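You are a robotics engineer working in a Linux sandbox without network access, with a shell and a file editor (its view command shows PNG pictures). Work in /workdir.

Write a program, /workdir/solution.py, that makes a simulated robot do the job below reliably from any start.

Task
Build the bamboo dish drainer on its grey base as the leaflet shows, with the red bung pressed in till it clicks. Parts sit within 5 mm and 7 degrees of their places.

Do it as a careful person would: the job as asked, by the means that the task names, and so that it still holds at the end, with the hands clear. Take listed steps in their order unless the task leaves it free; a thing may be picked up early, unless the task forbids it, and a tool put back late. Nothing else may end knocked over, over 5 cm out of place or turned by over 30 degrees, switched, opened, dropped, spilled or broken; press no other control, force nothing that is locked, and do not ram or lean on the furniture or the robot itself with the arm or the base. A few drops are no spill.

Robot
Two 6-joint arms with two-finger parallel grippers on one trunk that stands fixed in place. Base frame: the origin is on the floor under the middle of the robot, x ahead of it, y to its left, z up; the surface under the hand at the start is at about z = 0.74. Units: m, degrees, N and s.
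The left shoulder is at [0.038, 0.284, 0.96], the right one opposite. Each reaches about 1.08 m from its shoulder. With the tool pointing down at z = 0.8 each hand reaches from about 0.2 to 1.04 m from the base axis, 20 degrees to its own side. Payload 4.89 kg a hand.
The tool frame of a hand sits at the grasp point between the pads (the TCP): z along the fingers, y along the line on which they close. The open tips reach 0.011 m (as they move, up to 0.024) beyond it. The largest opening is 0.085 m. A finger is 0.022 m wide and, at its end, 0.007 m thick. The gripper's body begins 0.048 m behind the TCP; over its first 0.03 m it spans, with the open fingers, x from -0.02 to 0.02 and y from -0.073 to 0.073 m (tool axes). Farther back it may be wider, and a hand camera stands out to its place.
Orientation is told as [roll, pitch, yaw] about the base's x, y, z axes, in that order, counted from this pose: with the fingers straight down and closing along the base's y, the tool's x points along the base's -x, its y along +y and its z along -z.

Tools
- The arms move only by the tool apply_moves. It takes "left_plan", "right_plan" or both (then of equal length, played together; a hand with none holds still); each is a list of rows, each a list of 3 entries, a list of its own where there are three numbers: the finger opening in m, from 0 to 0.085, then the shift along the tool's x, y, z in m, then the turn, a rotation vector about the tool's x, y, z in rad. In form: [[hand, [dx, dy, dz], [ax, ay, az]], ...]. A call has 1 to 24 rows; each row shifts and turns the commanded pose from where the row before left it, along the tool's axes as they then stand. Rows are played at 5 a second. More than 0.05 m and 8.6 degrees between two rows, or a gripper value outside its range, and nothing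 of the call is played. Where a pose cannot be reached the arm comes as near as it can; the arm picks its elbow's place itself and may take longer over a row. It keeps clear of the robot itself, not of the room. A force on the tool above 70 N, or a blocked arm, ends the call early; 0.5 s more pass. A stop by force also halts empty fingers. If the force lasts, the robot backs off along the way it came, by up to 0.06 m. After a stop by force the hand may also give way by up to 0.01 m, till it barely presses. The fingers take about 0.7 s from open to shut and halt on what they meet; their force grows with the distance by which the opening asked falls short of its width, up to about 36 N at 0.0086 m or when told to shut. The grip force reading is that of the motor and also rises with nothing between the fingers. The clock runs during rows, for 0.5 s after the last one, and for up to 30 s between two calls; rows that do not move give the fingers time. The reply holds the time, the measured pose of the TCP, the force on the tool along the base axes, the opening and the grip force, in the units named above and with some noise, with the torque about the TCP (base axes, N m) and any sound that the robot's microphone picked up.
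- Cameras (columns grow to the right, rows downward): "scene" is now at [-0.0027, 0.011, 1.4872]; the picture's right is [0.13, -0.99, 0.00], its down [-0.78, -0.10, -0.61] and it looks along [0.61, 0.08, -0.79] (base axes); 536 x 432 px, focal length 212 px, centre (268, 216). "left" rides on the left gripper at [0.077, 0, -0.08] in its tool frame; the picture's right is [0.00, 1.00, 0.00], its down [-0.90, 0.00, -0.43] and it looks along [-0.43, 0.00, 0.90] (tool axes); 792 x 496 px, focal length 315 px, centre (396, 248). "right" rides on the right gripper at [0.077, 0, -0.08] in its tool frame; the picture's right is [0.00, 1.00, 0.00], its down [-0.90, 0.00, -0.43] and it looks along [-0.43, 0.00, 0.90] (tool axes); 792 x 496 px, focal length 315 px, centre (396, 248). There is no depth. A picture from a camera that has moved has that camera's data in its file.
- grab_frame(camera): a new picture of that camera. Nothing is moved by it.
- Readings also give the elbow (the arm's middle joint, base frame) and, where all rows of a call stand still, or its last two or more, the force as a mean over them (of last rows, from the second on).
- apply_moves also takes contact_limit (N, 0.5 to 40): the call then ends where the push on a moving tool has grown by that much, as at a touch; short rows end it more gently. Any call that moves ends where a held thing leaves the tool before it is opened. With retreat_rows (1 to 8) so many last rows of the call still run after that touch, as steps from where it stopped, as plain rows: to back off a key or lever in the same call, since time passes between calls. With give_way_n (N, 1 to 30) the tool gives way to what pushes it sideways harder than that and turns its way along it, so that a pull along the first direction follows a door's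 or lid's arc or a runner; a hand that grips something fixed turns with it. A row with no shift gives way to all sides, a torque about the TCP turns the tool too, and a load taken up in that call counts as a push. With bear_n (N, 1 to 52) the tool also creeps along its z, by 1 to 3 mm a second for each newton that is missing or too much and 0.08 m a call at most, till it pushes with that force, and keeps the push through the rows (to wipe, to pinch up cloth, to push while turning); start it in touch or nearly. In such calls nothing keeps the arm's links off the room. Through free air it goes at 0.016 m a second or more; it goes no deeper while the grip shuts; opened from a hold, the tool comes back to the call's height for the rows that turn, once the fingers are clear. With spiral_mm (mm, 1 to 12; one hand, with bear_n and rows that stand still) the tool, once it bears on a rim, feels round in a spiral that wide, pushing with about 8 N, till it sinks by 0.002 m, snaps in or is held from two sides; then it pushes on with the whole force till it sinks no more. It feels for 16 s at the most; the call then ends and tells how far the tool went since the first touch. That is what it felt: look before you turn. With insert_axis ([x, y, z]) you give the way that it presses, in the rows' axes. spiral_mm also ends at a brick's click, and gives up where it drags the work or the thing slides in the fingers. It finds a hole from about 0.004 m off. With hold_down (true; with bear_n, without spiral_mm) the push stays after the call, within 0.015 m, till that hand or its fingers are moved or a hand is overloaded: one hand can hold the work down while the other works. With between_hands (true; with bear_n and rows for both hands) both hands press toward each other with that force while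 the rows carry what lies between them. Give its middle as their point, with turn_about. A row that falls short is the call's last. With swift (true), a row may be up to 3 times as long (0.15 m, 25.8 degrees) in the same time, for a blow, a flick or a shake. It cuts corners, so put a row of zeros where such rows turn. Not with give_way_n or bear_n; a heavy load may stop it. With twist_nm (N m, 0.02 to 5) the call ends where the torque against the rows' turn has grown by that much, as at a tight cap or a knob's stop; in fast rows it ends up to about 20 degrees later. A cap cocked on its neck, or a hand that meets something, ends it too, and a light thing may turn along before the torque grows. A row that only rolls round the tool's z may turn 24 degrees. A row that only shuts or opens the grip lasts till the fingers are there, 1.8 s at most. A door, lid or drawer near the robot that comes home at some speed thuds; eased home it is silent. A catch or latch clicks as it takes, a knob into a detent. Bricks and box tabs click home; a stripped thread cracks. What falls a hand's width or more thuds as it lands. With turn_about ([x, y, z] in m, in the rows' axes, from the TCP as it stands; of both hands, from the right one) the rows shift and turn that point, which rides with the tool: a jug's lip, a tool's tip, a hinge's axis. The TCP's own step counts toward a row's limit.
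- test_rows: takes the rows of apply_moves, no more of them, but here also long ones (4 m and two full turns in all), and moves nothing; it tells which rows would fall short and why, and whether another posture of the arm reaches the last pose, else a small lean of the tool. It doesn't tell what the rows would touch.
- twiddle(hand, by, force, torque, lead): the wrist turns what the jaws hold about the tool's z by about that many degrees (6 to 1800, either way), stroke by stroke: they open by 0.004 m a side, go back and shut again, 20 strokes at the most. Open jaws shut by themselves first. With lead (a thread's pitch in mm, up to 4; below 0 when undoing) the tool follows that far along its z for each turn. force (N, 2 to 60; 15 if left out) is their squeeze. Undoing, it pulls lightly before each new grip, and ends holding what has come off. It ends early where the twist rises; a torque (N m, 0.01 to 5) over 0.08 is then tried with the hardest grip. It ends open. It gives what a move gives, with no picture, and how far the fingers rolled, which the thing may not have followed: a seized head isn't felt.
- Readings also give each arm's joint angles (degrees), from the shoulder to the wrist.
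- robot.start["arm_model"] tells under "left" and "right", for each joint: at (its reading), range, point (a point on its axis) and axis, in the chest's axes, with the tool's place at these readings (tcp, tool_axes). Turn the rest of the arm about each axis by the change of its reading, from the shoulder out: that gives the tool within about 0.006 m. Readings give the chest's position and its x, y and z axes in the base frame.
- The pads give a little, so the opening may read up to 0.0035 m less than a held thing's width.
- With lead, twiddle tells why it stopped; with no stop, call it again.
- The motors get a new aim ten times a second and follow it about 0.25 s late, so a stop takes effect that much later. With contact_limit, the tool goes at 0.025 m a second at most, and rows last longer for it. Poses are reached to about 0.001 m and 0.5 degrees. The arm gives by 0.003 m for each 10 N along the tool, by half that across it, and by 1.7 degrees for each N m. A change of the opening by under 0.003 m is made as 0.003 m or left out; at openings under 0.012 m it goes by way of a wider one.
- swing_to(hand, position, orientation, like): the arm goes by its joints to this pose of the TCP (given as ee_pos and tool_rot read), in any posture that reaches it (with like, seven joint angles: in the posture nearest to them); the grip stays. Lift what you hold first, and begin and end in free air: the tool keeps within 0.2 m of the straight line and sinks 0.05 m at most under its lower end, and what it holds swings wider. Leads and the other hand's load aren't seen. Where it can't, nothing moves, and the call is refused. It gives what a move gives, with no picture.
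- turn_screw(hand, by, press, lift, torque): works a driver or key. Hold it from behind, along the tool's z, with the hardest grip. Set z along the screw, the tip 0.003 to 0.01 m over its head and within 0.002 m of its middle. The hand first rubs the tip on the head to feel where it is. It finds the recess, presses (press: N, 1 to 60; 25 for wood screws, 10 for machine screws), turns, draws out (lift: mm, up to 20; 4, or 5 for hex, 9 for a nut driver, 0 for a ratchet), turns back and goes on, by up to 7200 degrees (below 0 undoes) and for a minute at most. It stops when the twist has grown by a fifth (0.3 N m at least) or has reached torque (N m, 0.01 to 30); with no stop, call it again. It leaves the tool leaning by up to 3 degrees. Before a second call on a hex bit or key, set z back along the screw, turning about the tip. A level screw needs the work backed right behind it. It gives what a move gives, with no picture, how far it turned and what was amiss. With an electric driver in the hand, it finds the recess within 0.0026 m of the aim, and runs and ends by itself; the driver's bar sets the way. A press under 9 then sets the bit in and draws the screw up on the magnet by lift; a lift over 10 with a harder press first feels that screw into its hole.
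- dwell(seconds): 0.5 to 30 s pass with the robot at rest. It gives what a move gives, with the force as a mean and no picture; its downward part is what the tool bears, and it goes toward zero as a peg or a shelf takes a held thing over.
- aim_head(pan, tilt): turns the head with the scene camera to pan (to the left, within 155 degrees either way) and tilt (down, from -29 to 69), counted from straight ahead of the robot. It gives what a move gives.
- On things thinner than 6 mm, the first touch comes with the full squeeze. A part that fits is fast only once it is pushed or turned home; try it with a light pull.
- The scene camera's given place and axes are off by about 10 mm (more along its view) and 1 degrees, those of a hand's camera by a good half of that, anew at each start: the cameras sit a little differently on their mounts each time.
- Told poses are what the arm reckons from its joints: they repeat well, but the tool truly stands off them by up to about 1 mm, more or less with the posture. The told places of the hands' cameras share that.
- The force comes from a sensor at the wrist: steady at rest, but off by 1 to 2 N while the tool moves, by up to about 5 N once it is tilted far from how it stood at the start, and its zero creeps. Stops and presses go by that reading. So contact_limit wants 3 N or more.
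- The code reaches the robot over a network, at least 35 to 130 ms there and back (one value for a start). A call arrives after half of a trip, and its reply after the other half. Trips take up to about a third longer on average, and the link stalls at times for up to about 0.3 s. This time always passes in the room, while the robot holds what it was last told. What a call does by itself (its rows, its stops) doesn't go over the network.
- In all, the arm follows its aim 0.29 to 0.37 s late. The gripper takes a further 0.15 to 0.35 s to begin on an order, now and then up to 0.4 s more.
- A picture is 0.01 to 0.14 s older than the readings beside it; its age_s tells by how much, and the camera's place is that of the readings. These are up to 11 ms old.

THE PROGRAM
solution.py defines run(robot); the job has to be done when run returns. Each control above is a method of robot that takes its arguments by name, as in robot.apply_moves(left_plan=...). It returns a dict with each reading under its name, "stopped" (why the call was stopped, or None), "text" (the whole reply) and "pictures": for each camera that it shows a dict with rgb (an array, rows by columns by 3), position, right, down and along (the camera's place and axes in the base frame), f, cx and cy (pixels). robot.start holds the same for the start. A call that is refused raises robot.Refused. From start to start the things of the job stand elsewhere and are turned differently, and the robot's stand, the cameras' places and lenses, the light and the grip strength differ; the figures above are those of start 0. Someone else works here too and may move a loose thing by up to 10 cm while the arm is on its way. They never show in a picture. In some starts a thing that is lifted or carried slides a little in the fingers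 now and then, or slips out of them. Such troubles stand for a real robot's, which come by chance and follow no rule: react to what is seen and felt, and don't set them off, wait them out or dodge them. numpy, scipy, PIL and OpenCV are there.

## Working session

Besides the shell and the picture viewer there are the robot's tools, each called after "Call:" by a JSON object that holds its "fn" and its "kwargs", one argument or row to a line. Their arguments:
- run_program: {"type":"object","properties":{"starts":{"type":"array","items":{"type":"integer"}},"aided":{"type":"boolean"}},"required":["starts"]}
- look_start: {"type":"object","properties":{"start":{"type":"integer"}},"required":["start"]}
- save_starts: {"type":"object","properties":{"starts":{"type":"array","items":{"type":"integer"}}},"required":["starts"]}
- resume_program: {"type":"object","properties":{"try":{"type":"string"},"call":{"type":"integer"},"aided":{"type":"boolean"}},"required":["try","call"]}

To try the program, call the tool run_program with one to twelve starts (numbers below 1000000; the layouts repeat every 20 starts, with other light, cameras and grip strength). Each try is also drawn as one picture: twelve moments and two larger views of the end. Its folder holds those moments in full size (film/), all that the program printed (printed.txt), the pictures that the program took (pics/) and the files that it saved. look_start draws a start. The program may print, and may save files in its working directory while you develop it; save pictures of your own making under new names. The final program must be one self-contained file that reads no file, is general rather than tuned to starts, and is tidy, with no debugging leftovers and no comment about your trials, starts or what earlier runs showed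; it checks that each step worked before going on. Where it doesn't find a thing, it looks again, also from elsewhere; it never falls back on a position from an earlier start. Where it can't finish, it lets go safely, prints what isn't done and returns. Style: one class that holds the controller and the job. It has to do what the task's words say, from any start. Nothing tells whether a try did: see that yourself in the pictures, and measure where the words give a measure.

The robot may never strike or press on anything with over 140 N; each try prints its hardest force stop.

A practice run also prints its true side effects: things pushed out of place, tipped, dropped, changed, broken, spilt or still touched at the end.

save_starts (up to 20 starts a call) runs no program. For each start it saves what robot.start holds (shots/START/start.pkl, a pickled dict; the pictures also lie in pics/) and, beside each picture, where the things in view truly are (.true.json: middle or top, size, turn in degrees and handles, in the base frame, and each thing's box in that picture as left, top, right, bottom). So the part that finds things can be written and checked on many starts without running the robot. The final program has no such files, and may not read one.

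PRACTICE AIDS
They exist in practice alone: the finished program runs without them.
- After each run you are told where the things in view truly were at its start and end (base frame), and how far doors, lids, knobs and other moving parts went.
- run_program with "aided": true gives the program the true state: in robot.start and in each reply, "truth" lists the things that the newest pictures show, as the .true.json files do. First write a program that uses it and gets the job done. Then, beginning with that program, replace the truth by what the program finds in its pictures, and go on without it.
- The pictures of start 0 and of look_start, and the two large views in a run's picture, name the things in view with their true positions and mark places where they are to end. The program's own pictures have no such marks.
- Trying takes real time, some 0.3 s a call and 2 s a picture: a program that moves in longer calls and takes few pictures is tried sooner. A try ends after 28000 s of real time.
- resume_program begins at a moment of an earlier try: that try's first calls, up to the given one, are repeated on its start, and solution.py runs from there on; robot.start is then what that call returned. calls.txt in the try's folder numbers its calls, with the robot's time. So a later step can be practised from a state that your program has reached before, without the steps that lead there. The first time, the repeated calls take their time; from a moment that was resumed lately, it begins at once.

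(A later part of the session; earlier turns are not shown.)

```bash
cd /workdir && sed -n 1,260p src/e_job.py
```

```text
# ---------------------------------------------------------------- the job

LOOKOUTS = ((-0.04, 0.38), (-0.04, -0.37), (-0.03, 0), (0.04, -0.3), (-0.12, -0.45), (-0.1, 0.45))
MOST_TRIES = 16

# Moving: the rows of one call, the step between the heights of the ways across, how near counts as
# having reached an aim, and how much of the rest is reckoned in.
MOST_ROWS, RUNG = 24, 0.015
REACHED = np.repeat([3.5 * MM, 1.5 * DEG], 3)
TRUST = np.repeat([0.3, 0.12], 3)

# Measuring: how far a thing may be off, along and about x, y and z, on the bench and in the fingers.
SETTLED = np.array([1.5 * MM, 1.5 * MM, 0.4 * MM, 0.3 * DEG, 0.3 * DEG, 1 * DEG])
NUDGED = np.array([5 * MM, 5 * MM, 1.5 * MM, 1 * DEG, 1 * DEG, 3 * DEG])
GRIPPED = np.array([1 * MM, 0.3 * MM, 1 * MM, 0.3 * DEG, 1 * DEG, 0.3 * DEG])
SWUNG = np.array([4 * MM, 0.3 * MM, 7 * MM, 0.3 * DEG, 5 * DEG, 0.3 * DEG])
SLIDES = np.arange(-7, 9) * 1.5 * MM
SLIPS = np.array([make_pose(turn(tilt * DEG * EY), (x * MM, 0, z * MM))
                  for x, z, tilt in itertools.product(range(-16, 17, 8), (0, 10, 20), range(-24, 25, 12))])

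# Planning: the gaps between a part and the open fingers, and the way over which a part is dragged.
MARGINS = (7 * MM, 4 * MM, 2.5 * MM)
STROKE = np.linspace(0, 0.02, 5)

# Setting in: how far above and below its reckoned seat a part may come to bear, the heights to measure
# from after a miss, the offsets to try, and how likely a try at one offset finds a hole at another.
HOME, LEEWAY = 2.2 * MM, 7 * MM
HOVERS = (0.045, 0.014, 0.03, 0.022, 0.045, 0.014, 0.03)
OFFSETS = np.mgrid[-3:3:25j, -3:3:25j, 0:1].reshape(3, -1).T * MM
CATCH = np.exp(-np.square(OFFSETS - OFFSETS[:, None]).sum(2) / (0.9 * MM) ** 2)
DBG = []


class Mishap(Exception):
    """A step did not work; the text tells what was noticed."""


class NoWay(Mishap):
    """The hand can't get to its aim, and hasn't set out."""


class Thing:
    def __init__(self, shape, pose):
        self.shape, self.pose = shape, pose

    @property
    def centre(self):
        return self.pose[:3, 3]

    def points(self, spacing=0.005):
        return carry_points(self.pose, self.shape.skin(spacing))

    def bears(self, points):
        """Whether it is a flat thing that lies under the points."""
        return self.shape in FLAT and (abs(carry_points(invert(self.pose), points)) < self.shape.high)[..., :2].all(-1)


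class DrainerBuilder:
    """Moves one hand at a time, and keeps track of where everything on the bench is.

    The pose of the held thing is in the tool's frame. leads are spots where something was amiss.
    setbacks counts the tries that the present step has had; with them views and grips are varied,
    and the tool poses in shunned, which a hand has failed to get to, are avoided.
    """

    def __init__(self, robot):
        self.robot, self.readings = robot, robot.start
        self.troubles = (Mishap, robot.Refused, ValueError, cv2.error)
        self.corrections = dict.fromkeys(HANDS, np.eye(4))
        self.aims = {hand: self.tool(hand) for hand in HANDS}
        self.openings = dict.fromkeys(HANDS, FULL_OPEN)
        self.told = {hand: invert(self.tool(hand)) @ camera_pose(robot.start["pictures"][hand]) for hand in HANDS}
        self.mounts = {hand: mount.copy() for hand, mount in self.told.items()}
        self.hand, self.parked = "left", set()
        self.tray, self.bench, self.things, self.held = None, None, [], None
        self.leads, self.setbacks, self.shunned = [], 0, collections.defaultdict(list)

    # ------------------------------------------------------------ moving

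    def tool(self, hand=None):
        """The measured pose of a hand."""
        hand = hand or self.hand
        rot = Rotation.from_euler("xyz", self.readings[hand + "_tool_rot"], degrees=True).as_matrix()
        return self.corrections[hand] @ make_pose(rot @ TOOL_DOWN, self.readings[hand + "_ee_pos"])

    @property
    def aim(self):
        return self.aims[self.hand]

    @property
    def gap(self):
        return self.readings[self.hand + "_finger_gap"]

    @property
    def force(self):
        return np.array(self.readings[self.hand + "_force"])

    @property
    def sag(self):
        """How much lower the held thing may come to hang if it slides or swings in the fingers."""
        return 0 if not self.held else RUNG if self.held.shape.is_round else 2 * RUNG

    @property
    def clicked(self):
        return "snap" in str(self.readings.get("heard"))

    def rows(self, path):
        """The robot's argument for taking the working hand along the poses of a path."""
        steps = [invert(before) @ after for before, after in zip(path, path[1:])]
        opening = float(self.openings[self.hand])
        return {self.hand + "_plan": [[opening, s[:3, 3].tolist(), turn_vector(s[:3, :3]).tolist()] for s in steps]}

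    def move(self, poses, rest=0, step=0.045, **options):
        """Takes the tool through the poses in straight lines; returns why it didn't get there, if so.

        Rows count from the commanded pose, which is reckoned along and drawn gently to the readings.
        """
        path = [self.aim]
        for pose in poses:
            start, offset = path[-1], pose_offset(pose, path[-1])
            count = int(max(np.linalg.norm(offset[:3]) / step, np.linalg.norm(offset[3:]) / 0.14)) + 1
            path += [nudged(start, offset * share) for share in np.arange(1, count + 1) / count]
        path += [path[-1]] * rest
        self.parked.discard(self.hand)
        for first in range(0, len(path) - 1, MOST_ROWS):
            self.readings = self.robot.apply_moves(**self.rows(path[first:first + MOST_ROWS + 1]), **options)
            if self.readings["stopped"]:
                break
        stopped, tool, aim = self.readings["stopped"], self.tool(), path[-1]
        if stopped:
            way = unit(aim[:3, 3] - path[-2][:3, 3])
            aim = shifted(aim, way * (way @ (tool - aim)[:3, 3]))
        error = pose_offset(tool, aim)
        reached = (abs(error) < REACHED).all()
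        pressing = "contact_limit" in options and not stopped
        self.aims[self.hand] = nudged(aim, TRUST * error) if reached else aim if pressing else tool
        DBG.append(("err", error)) if not reached and not pressing else 0
        if self.held and self.gap < self.held.grip.width - 0.005:
            name, self.held = self.held.shape.name, None
            self.leads.append(tool[:3, 3])
            raise Mishap(f"the {name} has left the fingers")
        leaning = next((reading for reading in self.readings if "leant on" in reading), None)
        if leaning and options.get("contact_limit"):
            raise Mishap(leaning)
        return stopped or leaning or (None if reached else "the arm has fallen short of its aim")

    def glide(self, poses, **options):
        """A move that nothing should stop."""
        stopped = self.move(poses, **options)
        if stopped:
            self.leads.append(self.tool()[:3, 3])
            self.shunned[self.hand].append(poses[-1])
            raise Mishap(stopped)

    def set_opening(self, opening):
        self.openings[self.hand] = min(opening, FULL_OPEN)
        self.move([], rest=1)

    def obstacles(self, hand, but=None):
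        """Points on all that a hand must keep off."""
        points = np.vstack([carry_points(self.bench, FENCE), parked_arm(OTHER[hand]),
                            *(thing.points() for thing in self.things if thing is not but)])
        return points[points[:, 2] > self.tray.centre[2] + 2 * MM]

    def level(self, points):
        """The height of the bench, or of what lies flat on it, under each point."""
        return self.bench[2, 3] + sum(FLAT[t.shape] * t.bears(points) for t in self.things if t.shape in FLAT)

    def arm_room(self, balls, points=None):
        """How far the arm is from the wall, the bench and the points."""
        _, aside, height = np.moveaxis(balls - self.bench[:3, 3], -1, 0)
        room = np.minimum(ARM_LIMIT - aside, height - BALL_RADII).min(-1)
        if points is None:
            return room
        high = points[points[:, 2] > balls[:, 2].min() - 0.1]
        return np.min(np.linalg.norm(high - balls[:, None], axis=2) - BALL_RADII[:, None], initial=room)

    def hand_room(self, tool, hull, points):
        """How far the hand is from the points and from what is under it."""
        corners = carry_points(tool, hull.corners)
        return min(hull.room(tool, points), (corners[:, 2] - self.level(corners)).min())

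    def room(self, hand, tool, hull, points):
        return min(self.hand_room(tool, hull, points), self.arm_room(arm_posture(hand, tool).balls, points))

    def hull(self, opening):
        """The hand on its way to an opening, with what it holds."""
        boxes = hand_boxes(self.gap) + hand_boxes(max(opening, self.gap))
        return Hull(boxes + self.load(np.eye(4)))

    def load(self, tool):
        """Boxes around the held thing."""
        return self.held.shape.boxes(tool @ self.held.pose) if self.held else []

    def route(self, target):
        """The lowest way across from above the hand to above the target that leaves room, or the roomiest.

        Where it can, it leaves height to spare for what is held to sag.
        """
        hull, points = self.hull(self.openings[self.hand]), self.obstacles(self.hand)
        across, options, spare = sweep(self.hand, self.aim, target), [], 0
        for tool in across[1:-1]:
            tool[1, 3] += 1.3 * min(self.arm_room(arm_posture(self.hand, tool).balls) - 0.01, 0)
        for height in np.arange(across[:, 2, 3].min(), self.bench[2, 3] + 0.42, RUNG):
            across[:, 2, 3] = np.maximum(across[:, 2, 3], height)
            postures = arm_posture(self.hand, across)
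            room = min(self.hand_room(tool, hull, points) for tool in across)
            if room > 2 * MM and (postures.span < 0.812).all():
                arm = min(self.arm_room(balls, points) for balls in postures.balls)
                options.append((room + min(arm - 0.006, 0) / 2 - height / 50 + spare / 10, across.copy()))
                spare += RUNG * (room > 0.9 * AMPLE_ROOM and arm > 0.006)
                if spare > self.sag:
                    break
        if not options:
            raise NoWay("there is no free way for the hand")
        return max(options, key=lambda option: option[0])[1]

    def way_to(self, target):
        """The poses up, across and down to the target."""
        across = self.route(target)
        up = [across[0]] * 2 if across[0][2, 3] > self.aim[2, 3] + MM else []
        down = [across[-1], target] if across[-1][2, 3] > target[2, 3] + MM else []
        return [*up, *across[1:], *down]

    def travel(self, target):
        """Goes to the target and comes to rest, if the robot says that the arm can go that way."""
        way = self.way_to(target)
        some = way[::-1][::len(way) // MOST_ROWS + 1][::-1]
        if "fall short" in self.robot.test_rows(**self.rows([self.aim, *some]))["text"]:
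            self.shunned[self.hand].append(target)
            raise NoWay("the arm can't go that way")
        self.glide(way, rest=2)

    def park(self):
        """Takes the hand to its parking place; straight up and back while nothing is known of the bench."""
        if self.hand not in self.parked:
            target = make_pose(TOOL_DOWN, PARKED[self.hand])
            self.glide(self.way_to(target) if self.things else sweep(self.hand, self.aim, target), rest=2)
            self.parked.add(self.hand)

    def use(self, hand):
        """Makes this the working hand, with the other one out of its way."""
        self.hand = OTHER[hand]
        self.park()
        self.hand = hand

    def hands_for(self, point):
        """Both hands, the one on that side of the tray first."""
        return HANDS if point[1] > self.tray.centre[1] + 0.1 else HANDS[::-1]

    # ------------------------------------------------------------ looking

    def look(self):
        """A picture by the working hand, which is at rest in free air."""
        picture = self.robot.grab_frame(camera=self.hand)["pictures"][self.hand]
        tool = self.corrections[self.hand] @ camera_pose(picture) @ invert(self.told[self.hand])
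        return View(picture, self.mounts[self.hand], tool, self.gap)
```

```bash
cd /workdir && sed -n 261,510p src/e_job.py
```

```text
    def look_around(self, middle, distance, openings=(FULL_OPEN,) * 3):
        """Pictures of a point from up to three sides."""
        mount, points, views = self.mounts[self.hand], self.obstacles(self.hand), []
        sight = mount[:3, :3] @ unit(np.array([0, -0.19, 1]))
        bearing = arm_posture(self.hand, make_pose(TOOL_DOWN, middle)).bearing
        bearing += min(self.setbacks, 2) * RANDOM.uniform(-15, 15) * DEG
        for side, opening in zip((-1, 0, 1), (0, 0, 0) if self.held else openings):
            for swing, slant in ((70, 20), (55, 30), (40, 40), (70, 5), (35, 20), (35, 0)):
                rot = turn((bearing + side * swing * DEG) * EZ) @ TOOL_DOWN
                rot = rot @ turn((np.arctan2(-sight[0], sight[2]) - slant * DEG) * EY)
                tool = make_pose(rot, middle - rot @ (distance * sight + mount[:3, 3]))
                room = self.room(self.hand, tool, self.hull(opening), points)
                if arm_posture(self.hand, tool).possible and room > 0.018:
                    self.openings[self.hand] = opening
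                    with contextlib.suppress(NoWay):
                        self.travel(tool)
                        views.append(self.look())
                        break
        return views

    def looks(self, views, but=None):
        """The views, each with the boxes that may hide a thing in it."""
        others = [b for t in self.things if t is not but for b in t.shape.boxes(t.pose)]
        return [(view, view.hand_boxes + others + self.load(view.tool)) for view in views]

    def patch(self, middle, radius):
        """A grid of points around middle, on the bench or on what lies flat on it."""
        grid = np.mgrid[AREA_X[0]:AREA_X[1] + 0.03:0.005, AREA_Y[0]:AREA_Y[1]:0.005, 0:1].reshape(3, -1).T
        grid = carry_points(self.bench, grid)
        grid = grid[np.linalg.norm((grid - middle)[:, :2], axis=1) < radius]
        grid[:, 2] = self.level(grid)
        return grid

    def find_tray(self):
        """Finds the tray roughly with the head's camera, turning the head if need be."""
        region = np.mgrid[0.3:0.95:0.01, -0.4:0.5:0.01, 0:1].reshape(3, -1).T + BENCH_HEIGHT * EZ
        ahead = make_pose(pos=(0.6, 0, BENCH_HEIGHT))
        self.things = []
        for hand in HANDS:
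            self.use(hand)
        for pan in (None, 0, 15, -15):
            if pan is not None:
                self.readings = self.robot.aim_head(pan=pan, tilt=50)
            picture = self.robot.grab_frame(camera="scene")["pictures"]["scene"]
            for pose, score in guess_tray([View(picture, camera_pose(picture))], ahead, region):
                if score > 0.8:
                    self.bench = make_pose(turn(wrap(2 * heading(pose)) / 2 * EZ), (*pose[:2, 3], BENCH_HEIGHT))
                    self.tray = Thing(TRAY, self.bench)
                    self.things = [self.tray]
                    return
        raise Mishap("the base is nowhere to be seen")

    def seek_tray(self, views, looks):
        """The best fit of the tray in the looks, either way round, from its last pose or where the views show grey."""
        region = self.patch(self.tray.centre, 0.15) * (1, 1, 0) + self.bench[2, 3] * EZ
        starts = [self.tray.pose] + [pose for pose, _ in guess_tray(views, self.bench, region)]
        spread = np.array([0.01, 0.01, MM, 0.001, 0.001, 0.03])
        fits = [seek_pose(TRAY, start @ twin, looks, spread, 6000) for start in starts for twin in TRAY.twins]
        DBG.append(("seek", [int(100 * fit.share) for fit in fits]))
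        return max(fits, key=lambda fit: fit.share)

    def calibrate_camera(self, hand):
        """Finds how a camera sits on its hand; returns the tray's pose as that arm reckons it."""
        self.use(hand)
        mount = self.mounts[hand] = self.told[hand].copy()
        views = self.look_around(self.tray.centre, 0.29, (FULL_OPEN, 0.05, 0.025))
        if len(views) < 2:
            raise Mishap("the hand can't look at the base from two sides")
        pads = seek_pose(PadShape(views[0].gap), np.eye(4), [(views[0], (), views[0].tool)],
                         np.repeat([8 * MM, 0.3 * DEG], 3), 20000)
        mount[:] = invert(pads.pose) @ mount
        looks = self.looks(views, self.tray)
        pose = calibrate(views, self.seek_tray(views, looks[1:2]).pose)
        DBG.append(("cal", hand, pose, *(fit_pose(TRAY, pose, [look], SETTLED).share for look in looks)))
        if min(fit_pose(TRAY, pose, [look], SETTLED).share for look in looks) < 0.65 - 0.05 * self.setbacks:
            raise Mishap("the pictures of the base don't agree")
        return pose

    def calibrate_arms(self):
        """Calibrates both cameras, and corrects the left arm's reckoning to agree with the right one's."""
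        self.bench = self.tray.pose = self.calibrate_camera("right")
        pose = self.calibrate_camera("left")
        if (abs(pose_offset(pose, self.bench)) > 2 * REACHED).any():
            raise Mishap("the two hands don't see the base in the same place")
        for poses in (self.corrections, self.aims):
            poses["left"] = self.bench @ invert(pose) @ poses["left"]

    def at_rest(self, thing):
        """Its pose, put right in height and tilt if it plainly stands on its seat or on level ground."""
        pose, shape = thing.pose, thing.shape
        up = np.sign(pose[2, 2]) * pose[:3, 2]
        if shape in FLAT or angle_between(up, EZ) > 3 * DEG:
            return pose
        if self.tray.bears(thing.centre):
            height = self.tray.centre[2] + next(place for place in PLACES if place.shape is shape).pose[2, 3]
        else:
            height = self.level(thing.centre) - shape.low[2]
        if abs(height - pose[2, 3]) > 3.5 * MM:
            return pose
        return make_pose(turn_between(up, EZ) @ pose[:3, :3], (*pose[:2, 3], height))

    def is_fast(self, thing):
        """Whether it is a seated part that can't have come loose: the bung, or one that others hold down."""
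        if thing not in map(self.occupant, PLACES):
            return False
        raised = invert(shifted(thing.pose, 5 * MM * EZ))
        return thing.shape is BUNG or any(thing.shape.contains(carry_points(raised, rider.points()), -MM).any()
                                          for rider in self.things if rider is not thing)

    def review(self, views, things):
        """Measures the things anew. Where one isn't found that is a lead, and a loose one is forgotten.

        A seated peg has wood behind it, so less of its outline is asked for.
        """
        for thing in filter(lambda thing: thing in self.things, things):
            shape, looks, loose = thing.shape, self.looks(views, thing), not self.is_fast(thing)
            fit = fit_pose(shape, thing.pose, looks, SETTLED * freedom(shape), self.at_rest(thing))
            if fit.count < 40:
                continue
            if loose and (fit.share < 0.65 or fit.support < 0.3):
                wider = seek_pose(shape, thing.pose, looks, NUDGED * freedom(shape))
                fit = wider if wider.share > fit.share + 0.12 and wider.strain < 9 else fit
            DBG.append(("review", shape.name, fit.share, fit.support, fit.count, pose_offset(fit.pose, thing.pose)))
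            if convincing(shape, fit):
                self.relocate(thing, fit.pose)
            elif shape is PEG and fit.share > 0.42 and thing in map(self.occupant, PLACES):
                continue
            elif thing is not self.tray or fit.count >= 150 and fit.share < 0.3:
                self.leads.append(thing.centre)
                if loose and thing is not self.tray:
                    self.things = [other for other in self.things if other not in self.riders(thing)]

    def things_near(self, point, radius):
        return [t for t in self.things if np.linalg.norm((t.points() - point)[:, :2], axis=1).min() < radius]

    def riders(self, thing):
        """A thing with all that it bears."""
        return [t for t in self.things if t is thing or thing.bears(t.centre) and t.shape not in FLAT]

    def relocate(self, thing, pose):
        """Gives a thing a new pose; what is on the tray goes with the tray."""
        change = pose @ invert(thing.pose)
        for rider in self.riders(thing) if thing is self.tray else [thing]:
            rider.pose = change @ rider.pose

    def missing(self, shape):
        return STOCK[shape] - sum(thing.shape is shape for thing in self.things + [self.held] if thing)

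    def survey(self, middle, distance=0.45):
        """Looks the bench over around middle, and adds what it finds there to the known things.

        After a miss the colours of one view are left out, as they may be spoilt or hidden there.
        """
        middle = np.r_[middle[:2], self.tray.centre[2]]
        self.use(self.hand if self.held else self.hands_for(middle)[0])
        views = self.look_around(middle, distance)
        if not views:
            raise NoWay("the hand finds no place to look from")
        colours = [(view, view.colours(middle, self.bench)) for view in views]
        self.follow_tray(views)
        near = self.things_near(middle, 0.45 * distance)
        self.review(views, [thing for thing in near if thing is not self.tray or thing.bears(middle)])
        self.discover_seated(views)
        for shapes in ((RACK, MAT), (RAIL, FOOT), (POST, PEG), (CUP, BUNG)):
            misses = 0
            while misses < 2:
                some = [colours[k] for k in RANDOM.permutation(len(views))[:max(len(views) - misses, 2)]]
                misses += not self.discover(shapes, views, some, middle, 0.65 * distance)

    def follow_tray(self, views):
        """Finds the tray anew if the views don't show it where it was."""
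        fit = fit_pose(TRAY, self.tray.pose, self.looks(views, self.tray), SETTLED * freedom(TRAY))
        if fit.count >= 300 and fit.share < 0.5:
            found = self.seek_tray(views, [(view, view.hand_boxes) for view in views])
            DBG.append(("follow", fit.share, found.share, found.count, pose_offset(found.pose, self.tray.pose)))
            if found.share > max(0.4, fit.share + 0.1):
                self.relocate(self.tray, TRAY.aligned(found.pose, self.tray.pose))

    def discover_seated(self, views):
        """Adds the unknown parts that the views show to sit in their places, the upper ones first."""
        for place in reversed(self.open_places()):
            if self.missing(place.shape):
                fit = fit_pose(place.shape, self.tray.pose @ place.pose, self.looks(views), SETTLED)
                if fit.proof > 35 and convincing(place.shape, fit) and self.is_possible(Thing(place.shape, fit.pose)):
                    self.things.append(Thing(place.shape, fit.pose))
                    DBG.append(("seated", place.name, fit.share, fit.support, fit.count))

    def discover(self, shapes, views, colours, middle, radius):
        """Adds the things of these shapes that the views show and that aren't known yet; tells whether any."""
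        known = [b for t in self.things if t.shape not in FLAT for b in t.shape.boxes(t.pose)]
        looks, fits, count, wanted = self.looks(views), [], len(self.things), sum(map(self.missing, shapes))
        region = self.patch(middle, radius)
        for shape in filter(self.missing, shapes):
            ballots = [(view, view.masked(votes[shape.colour], known + self.load(view.tool)))
                       for view, votes in colours]
            guesses = [pose for pose, _ in guess_poses(MAT if shape is RACK else shape, ballots, region, wanted + 3)]
            for pose in guesses + self.racked(shape, middle, radius):
                for half_turn in range(1 if shape is PEG or shape.is_round and abs(pose[2, 2]) > 0.95 else 2):
                    start = make_pose(turn(half_turn * np.pi * EZ) @ pose[:3, :3], pose[:3, 3])
                    fits.append((shape, seek_pose(shape, start, looks, NUDGED * freedom(shape), 1000)))
        for shape, fit in sorted(fits, key=lambda f: f[1].strain - f[1].proof):
            if self.missing(shape) and fit.share > 0.45 and self.is_possible(Thing(shape, fit.pose)):
                looks, spread = self.looks(views), NUDGED * freedom(shape) * (1, 1, 2, 2, 2, 1)
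                for _ in range(2 if shape is RAIL else 1):
                    rivals = [seek_pose(shape, fit.pose @ move, looks, spread, 6000) for move in look_alikes(shape)]
                    fit = max(fit, *rivals, key=lambda f: f.proof)
                if fit.proof > 35 and self.is_possible(Thing(shape, fit.pose)):
                    self.things.append(Thing(shape, self.at_rest(Thing(shape, fit.pose))))
                    DBG.append((shape.name, fit.share, fit.count, fit.pose))
        return len(self.things) > count

    def racked(self, shape, middle, radius):
        """The poses of a peg or post in those holes of the rack, near middle, that aren't known to be taken."""
        racks = [thing for thing in self.things if thing.shape is RACK and shape in (PEG, POST)]
        poses = [rack.pose @ make_pose(pos=(x * MM, y * MM, FLAT[RACK] - shape.low[2]))
                 for rack, x, y in itertools.product(racks, RACK_XS, RACK_YS)]
        return [pose for pose in poses
                if np.linalg.norm(pose[:2, 3] - middle[:2]) < radius and self.is_possible(Thing(shape, pose))]

    def is_possible(self, thing):
        """Whether a thing could be there: not in the bench or in another thing, nor a stick that stands on air.

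        The last tells pegs from posts, whose wood ends at another height.
        """
        points = thing.points()
        lowest = points[:, 2].min()
        standing = thing.shape in (PEG, POST) and abs(thing.pose[2, 2]) > 0.97 and not self.tray.bears(thing.centre)
        afloat = abs(lowest - self.level(thing.centre)) > 5 * MM * (1 + self.setbacks)
        if standing and afloat and not self.missing(RACK):
            return False
        return lowest > self.bench[2, 3] - 3.5 * MM and all(
            other.shape.contains(carry_points(invert(other.pose), points), 1.5 * MM).mean() < 0.25
            for other in self.things if (other.shape in FLAT) == (thing.shape in FLAT))

    def find_everything(self):
        """Surveys where something was amiss, and then the whole bench, till nothing is missing.

        A hand that holds something only surveys the tray.
        """
        leads, self.leads = [self.tray.centre] if self.held else self.leads[-3:], []
        for k, lead in enumerate(leads):
            if all(np.linalg.norm((lead - later)[:2]) > 0.15 for later in leads[k + 1:]):
                self.attempt(self.survey, lead, 0.36)
        for x, y in LOOKOUTS:
            if not self.held and any(self.missing(shape) for shape in STOCK):
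                self.attempt(self.survey, carry_points(self.bench, (x, y, 0)))
        self.leads = []
```

```bash
cd /workdir && cat src/f_plan.py
```

```text
    # ------------------------------------------------------------ planning

    def occupant(self, place):
        """The thing that sits in a place, if any."""
        for thing in self.things:
            if thing.shape is place.shape:
                offset = pose_offset(thing.pose, thing.shape.aligned(self.tray.pose @ place.pose, thing.pose))
                rise = abs(offset[2]) + abs(thing.pose[2, 0]) * thing.shape.high[0]
                if np.linalg.norm(offset[:3]) < 4.5 * MM and rise < 3 * MM and np.linalg.norm(offset[3:]) < 6 * DEG:
                    return thing
        return None

    def seat(self, place):
        """Where a part has to go to fit the notches or the hole that take it, as they stand now."""
        pose = self.tray.pose @ place.pose
        if place.shape not in JOINTS:
            return pose
        carrier, joints = JOINTS[place.shape]
        carriers = [self.occupant(other) for other in PLACES if other.shape is carrier]
        if not all(carriers):
            raise Mishap(f"a {carrier.name} is out of its place")
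        points = np.vstack([carry_points(thing.pose, joints) for thing in carriers])
        points[:, 2] = pose[2, 3]
        across = abs((points - pose[:3, 3]) @ pose[:3, :3]) * (place.shape is not RAIL, 1, 0)
        points = points[across.max(1) < 0.012]
        way = unit(points[-1] - points[0]) if len(points) > 1 else pose[:3, 0]
        return make_pose(turn_between(pose[:3, 0], way * np.sign(way @ pose[:3, 0])) @ pose[:3, :3], points.mean(0))

    def stances(self, hand, poses, options):
        """For each grip of a thing in each pose: the tool's pose, and how awkward that is for the arm.

        The cost is infinite where the arm can't take that pose or rise from it.
        """
        tools = np.reshape(poses, (-1, 4, 4)) @ np.array([grip.tool for grip in options])[:, None]
        costs = np.full(tools.shape[:2], np.inf)
        for grip, row, cost in zip(options, tools, costs):
            lean = angle_between(row[:, :3, 2], -EZ)
            lowest = (row[:, 2, :3] @ hand_hull(grip.width).corners.T).min(1) + row[:, 2, 3]
            keep = (lean < 68 * DEG) & (lowest > self.bench[2, 3] + MM)
            here, above = arm_posture(hand, row[keep]), arm_posture(hand, shifted(row[keep], 0.12 * EZ))
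            room = self.arm_room(here.balls)
            strain = ((lean[keep] / (28 * DEG)) ** 2 + (here.roll / (130 * DEG)) ** 4
                      + np.maximum(above.span - 0.76, 0) / 0.02 + np.maximum(0.025 - room, 0) / 0.006)
            cost[keep] = np.where(here.possible & above.possible & (room > 0.006), strain, np.inf)
        for pose in self.shunned[hand]:
            costs += 10 * (abs(tools - pose)[..., :2, :] < (0.4, 0.4, 0.4, 0.04)).all((2, 3))
        return tools, costs + self.setbacks * RANDOM.random(costs.shape)

    def crowding(self, hand, tool, width, points):
        """What it costs to stand so near other things, and the best opening there."""
        shut = self.hand_room(tool, hand_hull(width), points)
        best = np.inf, FULL_OPEN
        if shut < MM or self.arm_room(arm_posture(hand, tool).balls, points) < 0.006:
            return best
        for rank, margin in enumerate(MARGINS):
            opening = round(width + 2 * margin, 4)
            room = min(shut, self.hand_room(tool, hand_hull(opening), points))
            if room > MM and 0.7 * rank < best[0]:
                best = min(best, (0.7 * rank + 4 * max(1 - room / 0.007, 0) ** 2, opening))
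        return best

    def plan(self, hand, thing, goals, options, goal_costs=0):
        """The easiest of the grips in options for bringing a thing to one of the goal poses, or None.

        Stances are checked for room only once they are the easiest ones left.
        """
        if thing.shape.is_round and thing is not self.held:
            thing.pose = thing.pose @ make_pose(turn(np.arctan2(thing.pose[2, 1], thing.pose[2, 0]) * EZ))
        starts = [thing.pose] if thing is self.held else thing.pose @ thing.shape.twins
        if thing is not self.held:
            options = list(itertools.compress(options, self.stances(hand, starts, options)[1].min(1) < np.inf))
        if not options:
            return None
        points = self.obstacles(hand, thing)
        tools, costs = zip(*(self.stances(hand, poses, options) for poses in (starts, goals)))
        costs[0][:] = 0 if thing is self.held else costs[0] + [[grip.cost] for grip in options]
        costs[1][:] += goal_costs
        totals, openings, best = costs[0].min(1) + costs[1].min(1), {}, SimpleNamespace(cost=np.inf)
        while totals.min() < best.cost - len(openings) / 500 and len(openings) < 6000:
            row = totals.argmin()
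            columns = [cost[row].argmin() for cost in costs]
            for end, column in enumerate(columns):
                if (end, row, column) not in openings and (end or thing is not self.held):
                    cost, openings[end, row, column] = self.crowding(
                        hand, tools[end][row, column], options[row].width, points)
                    costs[end][row, column] += cost
                    if cost == np.inf:
                        break
            totals[row] = costs[0][row].min() + costs[1][row].min()
            cost = costs[0][row, columns[0]] + costs[1][row, columns[1]]
            if cost < best.cost:
                best = SimpleNamespace(
                    cost=cost, hand=hand, thing=thing, grip=options[row], twin=thing.shape.twins[columns[0]],
                    goal=goals[columns[1]], choice=columns[1], place=None,
                    openings=[openings.get((end, row, columns[end])) for end in (0, 1)])
        return best if best.cost < np.inf else None

    def easiest(self, things, goals, options, goal_costs=0):
        """The first plan for one of the things that is easy, or else the easiest, or None."""
        plans = []
        for thing in things:
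            for hand in [self.hand] if self.held else self.hands_for(thing.centre):
                plan = self.plan(hand, thing, goals, options, goal_costs)
                if plan:
                    plan.cost += hand != self.hand
                    plans.append(plan)
                    if plan.cost < 2.5:
                        return plan
        return min(plans, key=lambda plan: plan.cost, default=None)

    def clearings(self, thing, rest):
        """Spots well away from all else where a thing could rest so, as poses on the ground, and their costs.

        The tray is only for the part that is due next. A rail can also be laid across the feet,
        with its notches beside them, which leaves room for a finger under it.
        """
        shape, (x, y) = thing.shape, np.mgrid[AREA_X[0]:AREA_X[1]:42j, AREA_Y[0]:AREA_Y[1]:120j]
        grid = carry_points(self.bench, np.dstack([x, y, 0 * x]))
        spots = grid[1:-1, 1:-1].reshape(-1, 3)
        spots[:, 2] = self.level(spots)
        if not any(place.shape is shape for place in self.open_places()[:1]):
            spots = spots[~self.tray.bears(spots)]
        edges = [carry_points(t.pose, t.shape.edges[0]) if t.shape in FLAT else t.points()
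                 for t in self.things if t is not thing]
        tree = cKDTree(np.vstack(edges + [grid[0], grid[-1], grid[:, 0], grid[:, -1]])[:, :2])
        footprint = np.linspace(shape.low, shape.high, 9) * (EZ if shape.is_round else EX) @ rest.T
        aside = spots[:, 1] - self.tray.centre[1]
        found = []
        for rot in COMPASS:
            room = tree.query((spots[:, None] + footprint @ rot.T)[..., :2])[0].min(1) - shape.high[1]
            cost = np.maximum(0.045 - room, 0) / 0.012 + 2 * abs(aside) + np.where(room < 0.008, np.inf, 0)
            for zone in (aside < -0.2, abs(aside) <= 0.2, aside > 0.2):
                spot = np.flatnonzero(zone)[cost[zone].argmin()]
                found.append((make_pose(rot, spots[spot]), cost[spot]))
        if shape is RAIL and all(self.occupant(place) for place in PLACES if place.shape is FOOT):
            found += [(pose, 2) for pose in self.tray.pose @ ACROSS_FEET @ RAIL.twins]
        return map(np.array, zip(*found))

    def outlook(self, shape, poses):
        """How awkward it will be to set a part in from each of these poses."""
        place = next(place for place in self.open_places() + PLACES if place.shape is shape)
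        options, best = firm_grips(shape), 20 * (1 + angle_between(poses[:, :3, 2], EZ))
        for hand in HANDS:
            taking = self.stances(hand, poses[:, None] @ shape.twins, options)[1].reshape(len(options), len(poses), -1)
            setting = self.stances(hand, self.tray.pose @ place.pose @ shape.twins, options)[1]
            best = np.minimum(best, (taking.min(2).T + setting.min(1) + [grip.cost for grip in options]).min(1))
        return best

    def plan_staging(self, thing, options):
        """A plan that puts a thing down so that it is as easy as can be to set in from there, or None."""
        shape, found = thing.shape, []
        for rest in shape.rests:
            standing = abs(rest[2, 2]) > 0.9
            grounds, costs = self.clearings(thing, rest)
            resting = grounds @ shape.on_ground(rest)
            costs = costs + self.outlook(shape, resting) + 3 * (standing and shape in (PEG, POST))
            for (tilt, drop), flip in itertools.product(slacks(shape, standing), (0, np.pi)):
                pose = shifted(shape.on_ground(turn(tilt * DEG * shape.tipping_axis) @ rest), drop * MM * EZ)
                found.append((grounds @ pose @ make_pose(turn(flip * EZ)),
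                              costs + (abs(tilt) / 12 + drop / 4) ** 2, resting, np.full(len(costs), drop)))
        goals, costs, resting, drops = (np.concatenate(column) for column in zip(*found))
        plan = self.easiest([thing], goals, options, costs)
        if plan:
            plan.resting, plan.touches = resting[plan.choice], drops[plan.choice] == 0
        return plan

    def loose_things(self):
        """The parts that aren't in a place, nearest first."""
        seated = [self.occupant(place) for place in PLACES]
        return sorted((t for t in self.things if t.shape not in FLAT and t not in seated), key=lambda t: t.centre[0])

    def candidates(self, shape):
        """The parts to choose from; any that lie about on the tray have to go first."""
        loose = [thing for thing in self.loose_things() if thing.shape is shape]
        if not loose:
            raise Mishap(f"no {shape.name} is to be found")
        return [thing for thing in loose if self.tray.bears(thing.centre)] or loose

    def plan_making_room(self, thing):
        """A plan that puts aside a loose part that keeps the hand from a thing, or None."""
        others = [other for other in self.loose_things() if other is not thing]
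        emptied = copy.copy(self)
        emptied.things = [known for known in self.things if known not in others]
        plan = emptied.plan_staging(thing, grips(thing.shape))
        if not plan:
            return None
        tool, hull = thing.pose @ plan.twin @ plan.grip.tool, hand_hull(plan.openings[0])
        others = [other for other in others if hull.room(tool, other.points()) < 5 * MM]
        others.sort(key=lambda other: np.linalg.norm(other.centre - thing.centre))
        return next(filter(None, (self.plan_staging(other, grips(other.shape)) for other in others)), None)

    def plan_filling(self, place):
        """A plan that sets a part into the place, or else one that brings a part nearer to that, or None."""
        shape, loose = place.shape, self.candidates(place.shape)
        plan = self.easiest(loose, self.seat(place) @ shape.twins, firm_grips(shape))
        if plan:
            plan.place = place
            return plan
        stagings = (self.plan_staging(thing, grips(shape)) for thing in loose)
        return next(filter(None, stagings), None) or self.plan_making_room(loose[0])

    def plan_dragging(self, thing):
        """The hand, its pose and the direction for dragging a thing into the open under the shut fingers."""
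        own = thing.points(0.002)
        top = own[np.linalg.norm((own - thing.centre)[:, :2], axis=1) < 0.008, 2].max(initial=thing.centre[2])
        spot = np.r_[thing.centre[:2], top + tip_reach(0)]
        for hand in self.hands_for(thing.centre):
            points, options = self.obstacles(hand, thing), []
            tree = cKDTree(points[points[:, 2] > own[:, 2].min() + 2 * MM])
            way = max(COMPASS @ EX, key=lambda way: sum(tree.query(own + d * way)[0].min() for d in STROKE))
            for ahead, rot in itertools.product(np.arange(9) * MM, COMPASS @ TOOL_DOWN):
                tools = make_pose(rot, spot + np.outer(ahead + STROKE, way))
                room = min(self.room(hand, tool, hand_hull(0), points) for tool in tools[::2])
                if room > 0.7 * MM and arm_posture(hand, tools).possible.all():
                    options.append((min(room, 2 * MM) - ahead / 3, tools[0]))
            if options:
                return hand, max(options, key=lambda option: option[0])[1], way
        raise Mishap(f"there is no way to get at the {thing.shape.name}")

    def plan_riddance(self, place):
        """A plan that sets the held thing into the place, or else one that puts it down."""
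        held = self.held
        options = [SimpleNamespace(tool=invert(held.pose), width=held.grip.width, cost=0)]
        if place and place.shape is held.shape and held.grip.firm:
            plan = self.easiest([held], self.seat(place) @ held.shape.twins, options)
            if plan:
                plan.place = place
                return plan
        plan = self.plan_staging(held, options)
        if not plan:
            raise Mishap(f"there is nowhere to put the {held.shape.name}")
        return plan
```

```bash
cd /workdir && cat src/g_work.py; cat tools/z_run.py
```

```text
    # ------------------------------------------------------------ picking and placing

    def above(self, tool, thing):
        """The tool's pose, drawn back till the fingers are clear of the thing."""
        rise = thing.points()[:, 2].max() - tool[2, 3] + 0.04
        return shifted(tool, np.clip(rise, 0.03, 0.12) * way_out(tool))

    def pick(self, plan):
        thing, grip = plan.thing, plan.grip
        self.use(plan.hand)
        self.openings[self.hand] = plan.openings[0]
        self.travel(self.above(thing.pose @ plan.twin @ grip.tool, thing))
        self.review([self.look()], [thing])
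        if thing not in self.things:
            raise Mishap(f"the {thing.shape.name} is no longer where it was")
        tool = thing.pose @ plan.twin @ grip.tool
        self.glide([self.above(tool, thing), tool], contact_limit=6)
        self.set_opening(0)
        if not -3.5 * MM < self.gap - grip.width < 2.5 * MM:
            self.leads.append(thing.centre)
            self.set_opening(plan.openings[0])
            raise Mishap(f"the fingers have missed the {thing.shape.name}")
        self.things.remove(thing)
        miss = carry_points(invert(self.tool()), tool[:3, 3]) * (1, 0, 1)
        self.held, thing.grip, thing.pose = thing, grip, shifted(invert(grip.tool), miss)
        self.glide([shifted(self.aim, 0.02 * EZ)], contact_limit=15)

    def check_grip(self, view):
        """Measures how the held thing sits in the fingers.

        If it has slid, that is most likely a little way downward. Where it has slid far, the plan no longer holds.
        """
        held, looks = self.held, [(view, view.hand_boxes, view.tool)]
        down = -way_out(view.tool) @ view.tool[:3, :3]
        fits = {slide: fit_pose(held.shape, shifted(held.pose, slide * down), looks, GRIPPED) for slide in SLIDES}
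        fit = fits[max(fits, key=lambda slide: fits[slide].proof - 2 * fits[slide].strain - 3 * (slide != 0))]
        if fit.share < 0.8:
            starts = [held.pose, *(SLIPS @ invert(held.grip.tool) if fit.share < 0.6 else [])]
            swung = max((seek_pose(held.shape, start, looks, SWUNG, 6000) for start in starts), key=lambda f: f.proof)
            fit = swung if swung.share > fit.share + 0.15 else fit
        DBG.append(("grip", held.shape.name, fit.share, fit.support, fit.count, pose_offset(fit.pose, held.pose)))
        if fit.share > 0.55:
            before, held.pose = held.points(), fit.pose
            if abs(held.points() - before).max() > 0.012:
                raise Mishap(f"the {held.shape.name} has slid in the fingers")

    def carry_over(self, goal, rim=0):
        """Brings the held thing over the goal, clear of a rim of that height even if it sags."""
        self.travel(shifted(goal @ invert(self.held.pose), (rim + self.sag + 0.01) * EZ))

    def tool_for(self, goal):
        """The pose of the tool, near its present one, that puts the held thing at the goal."""
        return self.held.shape.aligned(goal, self.aim @ self.held.pose) @ invert(self.held.pose)

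    def press(self, seated, force, way=(), beyond=4 * MM):
        """Follows the way, then pushes straight down with about that force at most.

        Returns how far the tool stays above the pose seated.
        """
        start = way[-1] if way else self.aim
        drop = start[2, 3] - seated[2, 3] + beyond
        stroke = [shifted(start, -share ** 1.5 * drop * EZ) for share in np.arange(1, 13) / 12]
        self.move([*way, *stroke], contact_limit=force)
        DBG.append(("press", force, pose_offset(self.tool(), seated), self.readings[self.hand + "_force"], self.readings.get("heard", ""), self.readings["stopped"]))
        return self.tool()[2, 3] - seated[2, 3]

    def tap_in(self, place, chances, doubt):
        """Presses the held part down where the way in is likeliest; tells whether it came to bear at home.

        chances, one for each of OFFSETS, fall around a miss and rise on the side to which a rim's
        chamfer pushes. The rim may be higher than thought by doubt. A round part that is half way in
        drops home, whereas such a bar has one end out.
        """
        seated, unloaded = self.tool_for(self.seat(place)), self.force
        offset = OFFSETS[(CATCH @ chances).argmax()]
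        start = shifted(seated, offset + (place.depth + 2.5 * MM + doubt) * EZ)
        DBG.append(("aim", offset))
        height = self.press(seated, 7, [shifted(start, (self.aim - start)[2, 3] * EZ), start, start], LEEWAY)
        if HOME < height < place.depth + MM + doubt:
            height = self.press(seated, 10)
        if place.shape is BUNG:
            if height < place.depth - 0.3 * MM + doubt and not self.clicked:
                height = self.press(seated, 32, beyond=0.011)
            if self.clicked or height < 0:
                print("The bung has clicked home." if self.clicked else "The bung is home, but no click was heard.")
                return True
        elif MM - LEEWAY < height < place.depth / 2:
            if height > HOME:
                height = self.press(seated, 16)
            if place.shape.is_round or height < HOME + doubt / 2:
                return True
        miss, push = (OFFSETS - (self.tool() - seated)[:3, 3])[:, :2], (self.force - unloaded)[:2]
        if np.linalg.norm(push) > 1.8 and height < place.depth + MM:
            chances *= np.exp(np.clip(miss @ unit(push) / (0.6 * MM), -2, 1))
        else:
            chances *= 1 - 0.8 * np.exp(-(np.linalg.norm(miss, axis=1) / (0.75 * MM)) ** 4)
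        return False

    def line_up(self, place):
        """Measures the held part and its seat, and again from over the seat if that is further off than thought."""
        for _ in range(3):
            view = self.look()
            self.check_grip(view)
            carrier = JOINTS.get(place.shape, [TRAY])[0]
            near = self.things_near(self.seat(place)[:3, 3], 0.11 if place.shape is RAIL else 0.03)
            self.review([view], [thing for thing in near if thing.shape is carrier])
            if self.leads:
                raise Mishap(f"things have moved around the place of the {place.name}")
            seated = self.tool_for(self.seat(place))
            offset = pose_offset(seated, view.tool)
            if np.linalg.norm(offset[:2]) < 3 * MM and np.linalg.norm(offset[3:]) < 2 * DEG:
                return
            self.glide([shifted(seated, max(-offset[2], place.depth + 0.015) * EZ)], rest=2, step=0.01)

    def set_in(self, plan):
        """Sets the held part into its place, measuring anew from another height after each miss."""
        place, chances = plan.place, 1 / (1 + dot(OFFSETS, OFFSETS) / (1.3 * MM) ** 2) ** 2
        self.carry_over(plan.goal, place.depth)
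        for attempt, hover in enumerate(HOVERS):
            self.line_up(place)
            if self.tap_in(place, chances, attempt * 0.3 * MM):
                self.let_go(plan.openings[1], self.seat(place))
                if not self.occupant(place):
                    raise Mishap(f"the {place.name} doesn't sit in its place")
                return
            rise = (self.tool_for(self.seat(place)) - self.aim)[2, 3] + place.depth + hover
            self.glide([shifted(self.aim, max(rise, 0.005) * EZ)], rest=2, step=0.006)
        self.leads.append(self.seat(place)[:3, 3])
        raise Mishap(f"the {place.name} doesn't go in")

    def set_down(self, plan):
        """Puts the held thing down at a clearing."""
        self.carry_over(plan.goal)
        self.check_grip(self.look())
        tool = self.tool_for(plan.goal)
        self.press(tool, 3, [shifted(tool, 0.006 * EZ)], beyond=4 * MM if plan.touches else MM)
        self.let_go(plan.openings[1], plan.resting)
        if self.tray.bears(plan.resting[:3, 3]):
            self.leads.append(self.tray.centre)

    def drag_clear(self, thing):
        """Drags or rolls a thing that is too hemmed in to be gripped."""
        self.leads.append(thing.centre)
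        hand, tool, way = self.plan_dragging(thing)
        DBG.append(("drag", thing.shape.name, hand, thing.pose, tool, way))
        self.use(hand)
        self.openings[hand] = 0
        self.travel(shifted(tool, 0.025 * EZ))
        if not -3.5 * MM < self.press(tool, 3, [shifted(tool, 0.006 * EZ)]) < 1.5 * MM:
            raise Mishap(f"the fingers haven't come down on the {thing.shape.name}")
        pressed = shifted(self.aim, -1.5 * MM * EZ)
        self.move([pressed, shifted(pressed, STROKE[-1] * way)], step=0.003, contact_limit=20)
        DBG.append(("dragged", self.readings[self.hand + "_force"], self.readings["stopped"]))
        self.back_off()

    def let_go(self, opening, expected):
        """Opens the fingers, draws the hand back and looks where the thing has come to rest."""
        thing, self.held = self.held, None
        thing.pose = thing.shape.aligned(expected, self.tool() @ thing.pose)
        self.things.append(thing)
        if self.aim[2, 3] < self.tool()[2, 3] - 2 * MM:
            self.move([self.tool()])
        self.set_opening(opening)
        self.glide([self.above(self.aim, thing)], rest=2, step=0.012)
        self.review([self.look()], [thing])

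    # ------------------------------------------------------------ the whole job

    def fill(self, place, anew):
        """Takes one step toward filling a place. A held thing is put down if it isn't for there, or if anew."""
        plan = self.plan_riddance(None if anew else place) if self.held else self.plan_filling(place)
        if not plan:
            return self.drag_clear(self.candidates(place.shape)[0])
        DBG.append(("plan", plan))
        if not self.held:
            self.pick(plan)
        (self.set_in if plan.place else self.set_down)(plan)

    def back_off(self):
        """Draws the hand back from where something went amiss: upward, or else toward its parking place."""
        with contextlib.suppress(*self.troubles):
            for way in (way_out(self.aim), unit(PARKED[self.hand] - self.aim[:3, 3])):
                if not self.move([shifted(self.aim, 0.05 * way)], rest=2, step=0.012):
                    break
            if self.held:
                self.check_grip(self.look())

    def attempt(self, step, *arguments):
        """Takes a step and tells whether it worked; if not, it says why and backs off."""
        try:
            step(*arguments)
        except self.troubles as mishap:
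            print("Trouble:", mishap)
            DBG.append(("TROUBLE", str(mishap)))
            self.back_off()
            return False
        return True

    def open_places(self):
        return [place for place in PLACES if not self.occupant(place)]

    def assemble(self):
        """Fills the places in their order, till a last look finds them all filled or one has had all its tries."""
        tries, worked = collections.Counter(), False
        while max(tries.values(), default=0) < MOST_TRIES:
            if self.leads or not worked:
                self.find_everything()
            place = next(iter(self.open_places()), None)
            name = place.name if place else "last look"
            self.setbacks = min(tries[name], 5)
            if not self.setbacks:
                self.shunned.clear()
            tries[name] += 1
            if place:
                worked = self.attempt(self.fill, place, tries[name] % 3 == 0)
            else:
                worked = self.attempt(self.survey, self.tray.centre, 0.4)
                if worked and not self.open_places():
                    return

    def lower_and_open(self):
        """Lets the held thing go on whatever is right below it."""
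        self.move([shifted(self.aim, (self.bench - self.aim)[2, 3] * EZ)], contact_limit=4)
        if self.held:
            self.let_go(self.gap + 0.008, self.tool() @ self.held.pose)

    def withdraw(self):
        """Puts down what is still held, and takes both hands clear."""
        if self.held:
            self.attempt(self.fill, None, True)
        if self.held:
            self.attempt(self.lower_and_open)
        for hand in (self.hand, OTHER[self.hand]):
            self.hand = hand
            self.attempt(self.park)

    def build(self):
        while self.setbacks < 4:
            if self.attempt(self.find_tray) and self.attempt(self.calibrate_arms):
                self.assemble()
                break
            self.setbacks += 1
        self.withdraw()
        undone = ", ".join(place.name for place in self.open_places())
        print(f"Not in place: {undone}." if undone else "The drainer is built.")


def run(robot):
    DrainerBuilder(robot).build()
```

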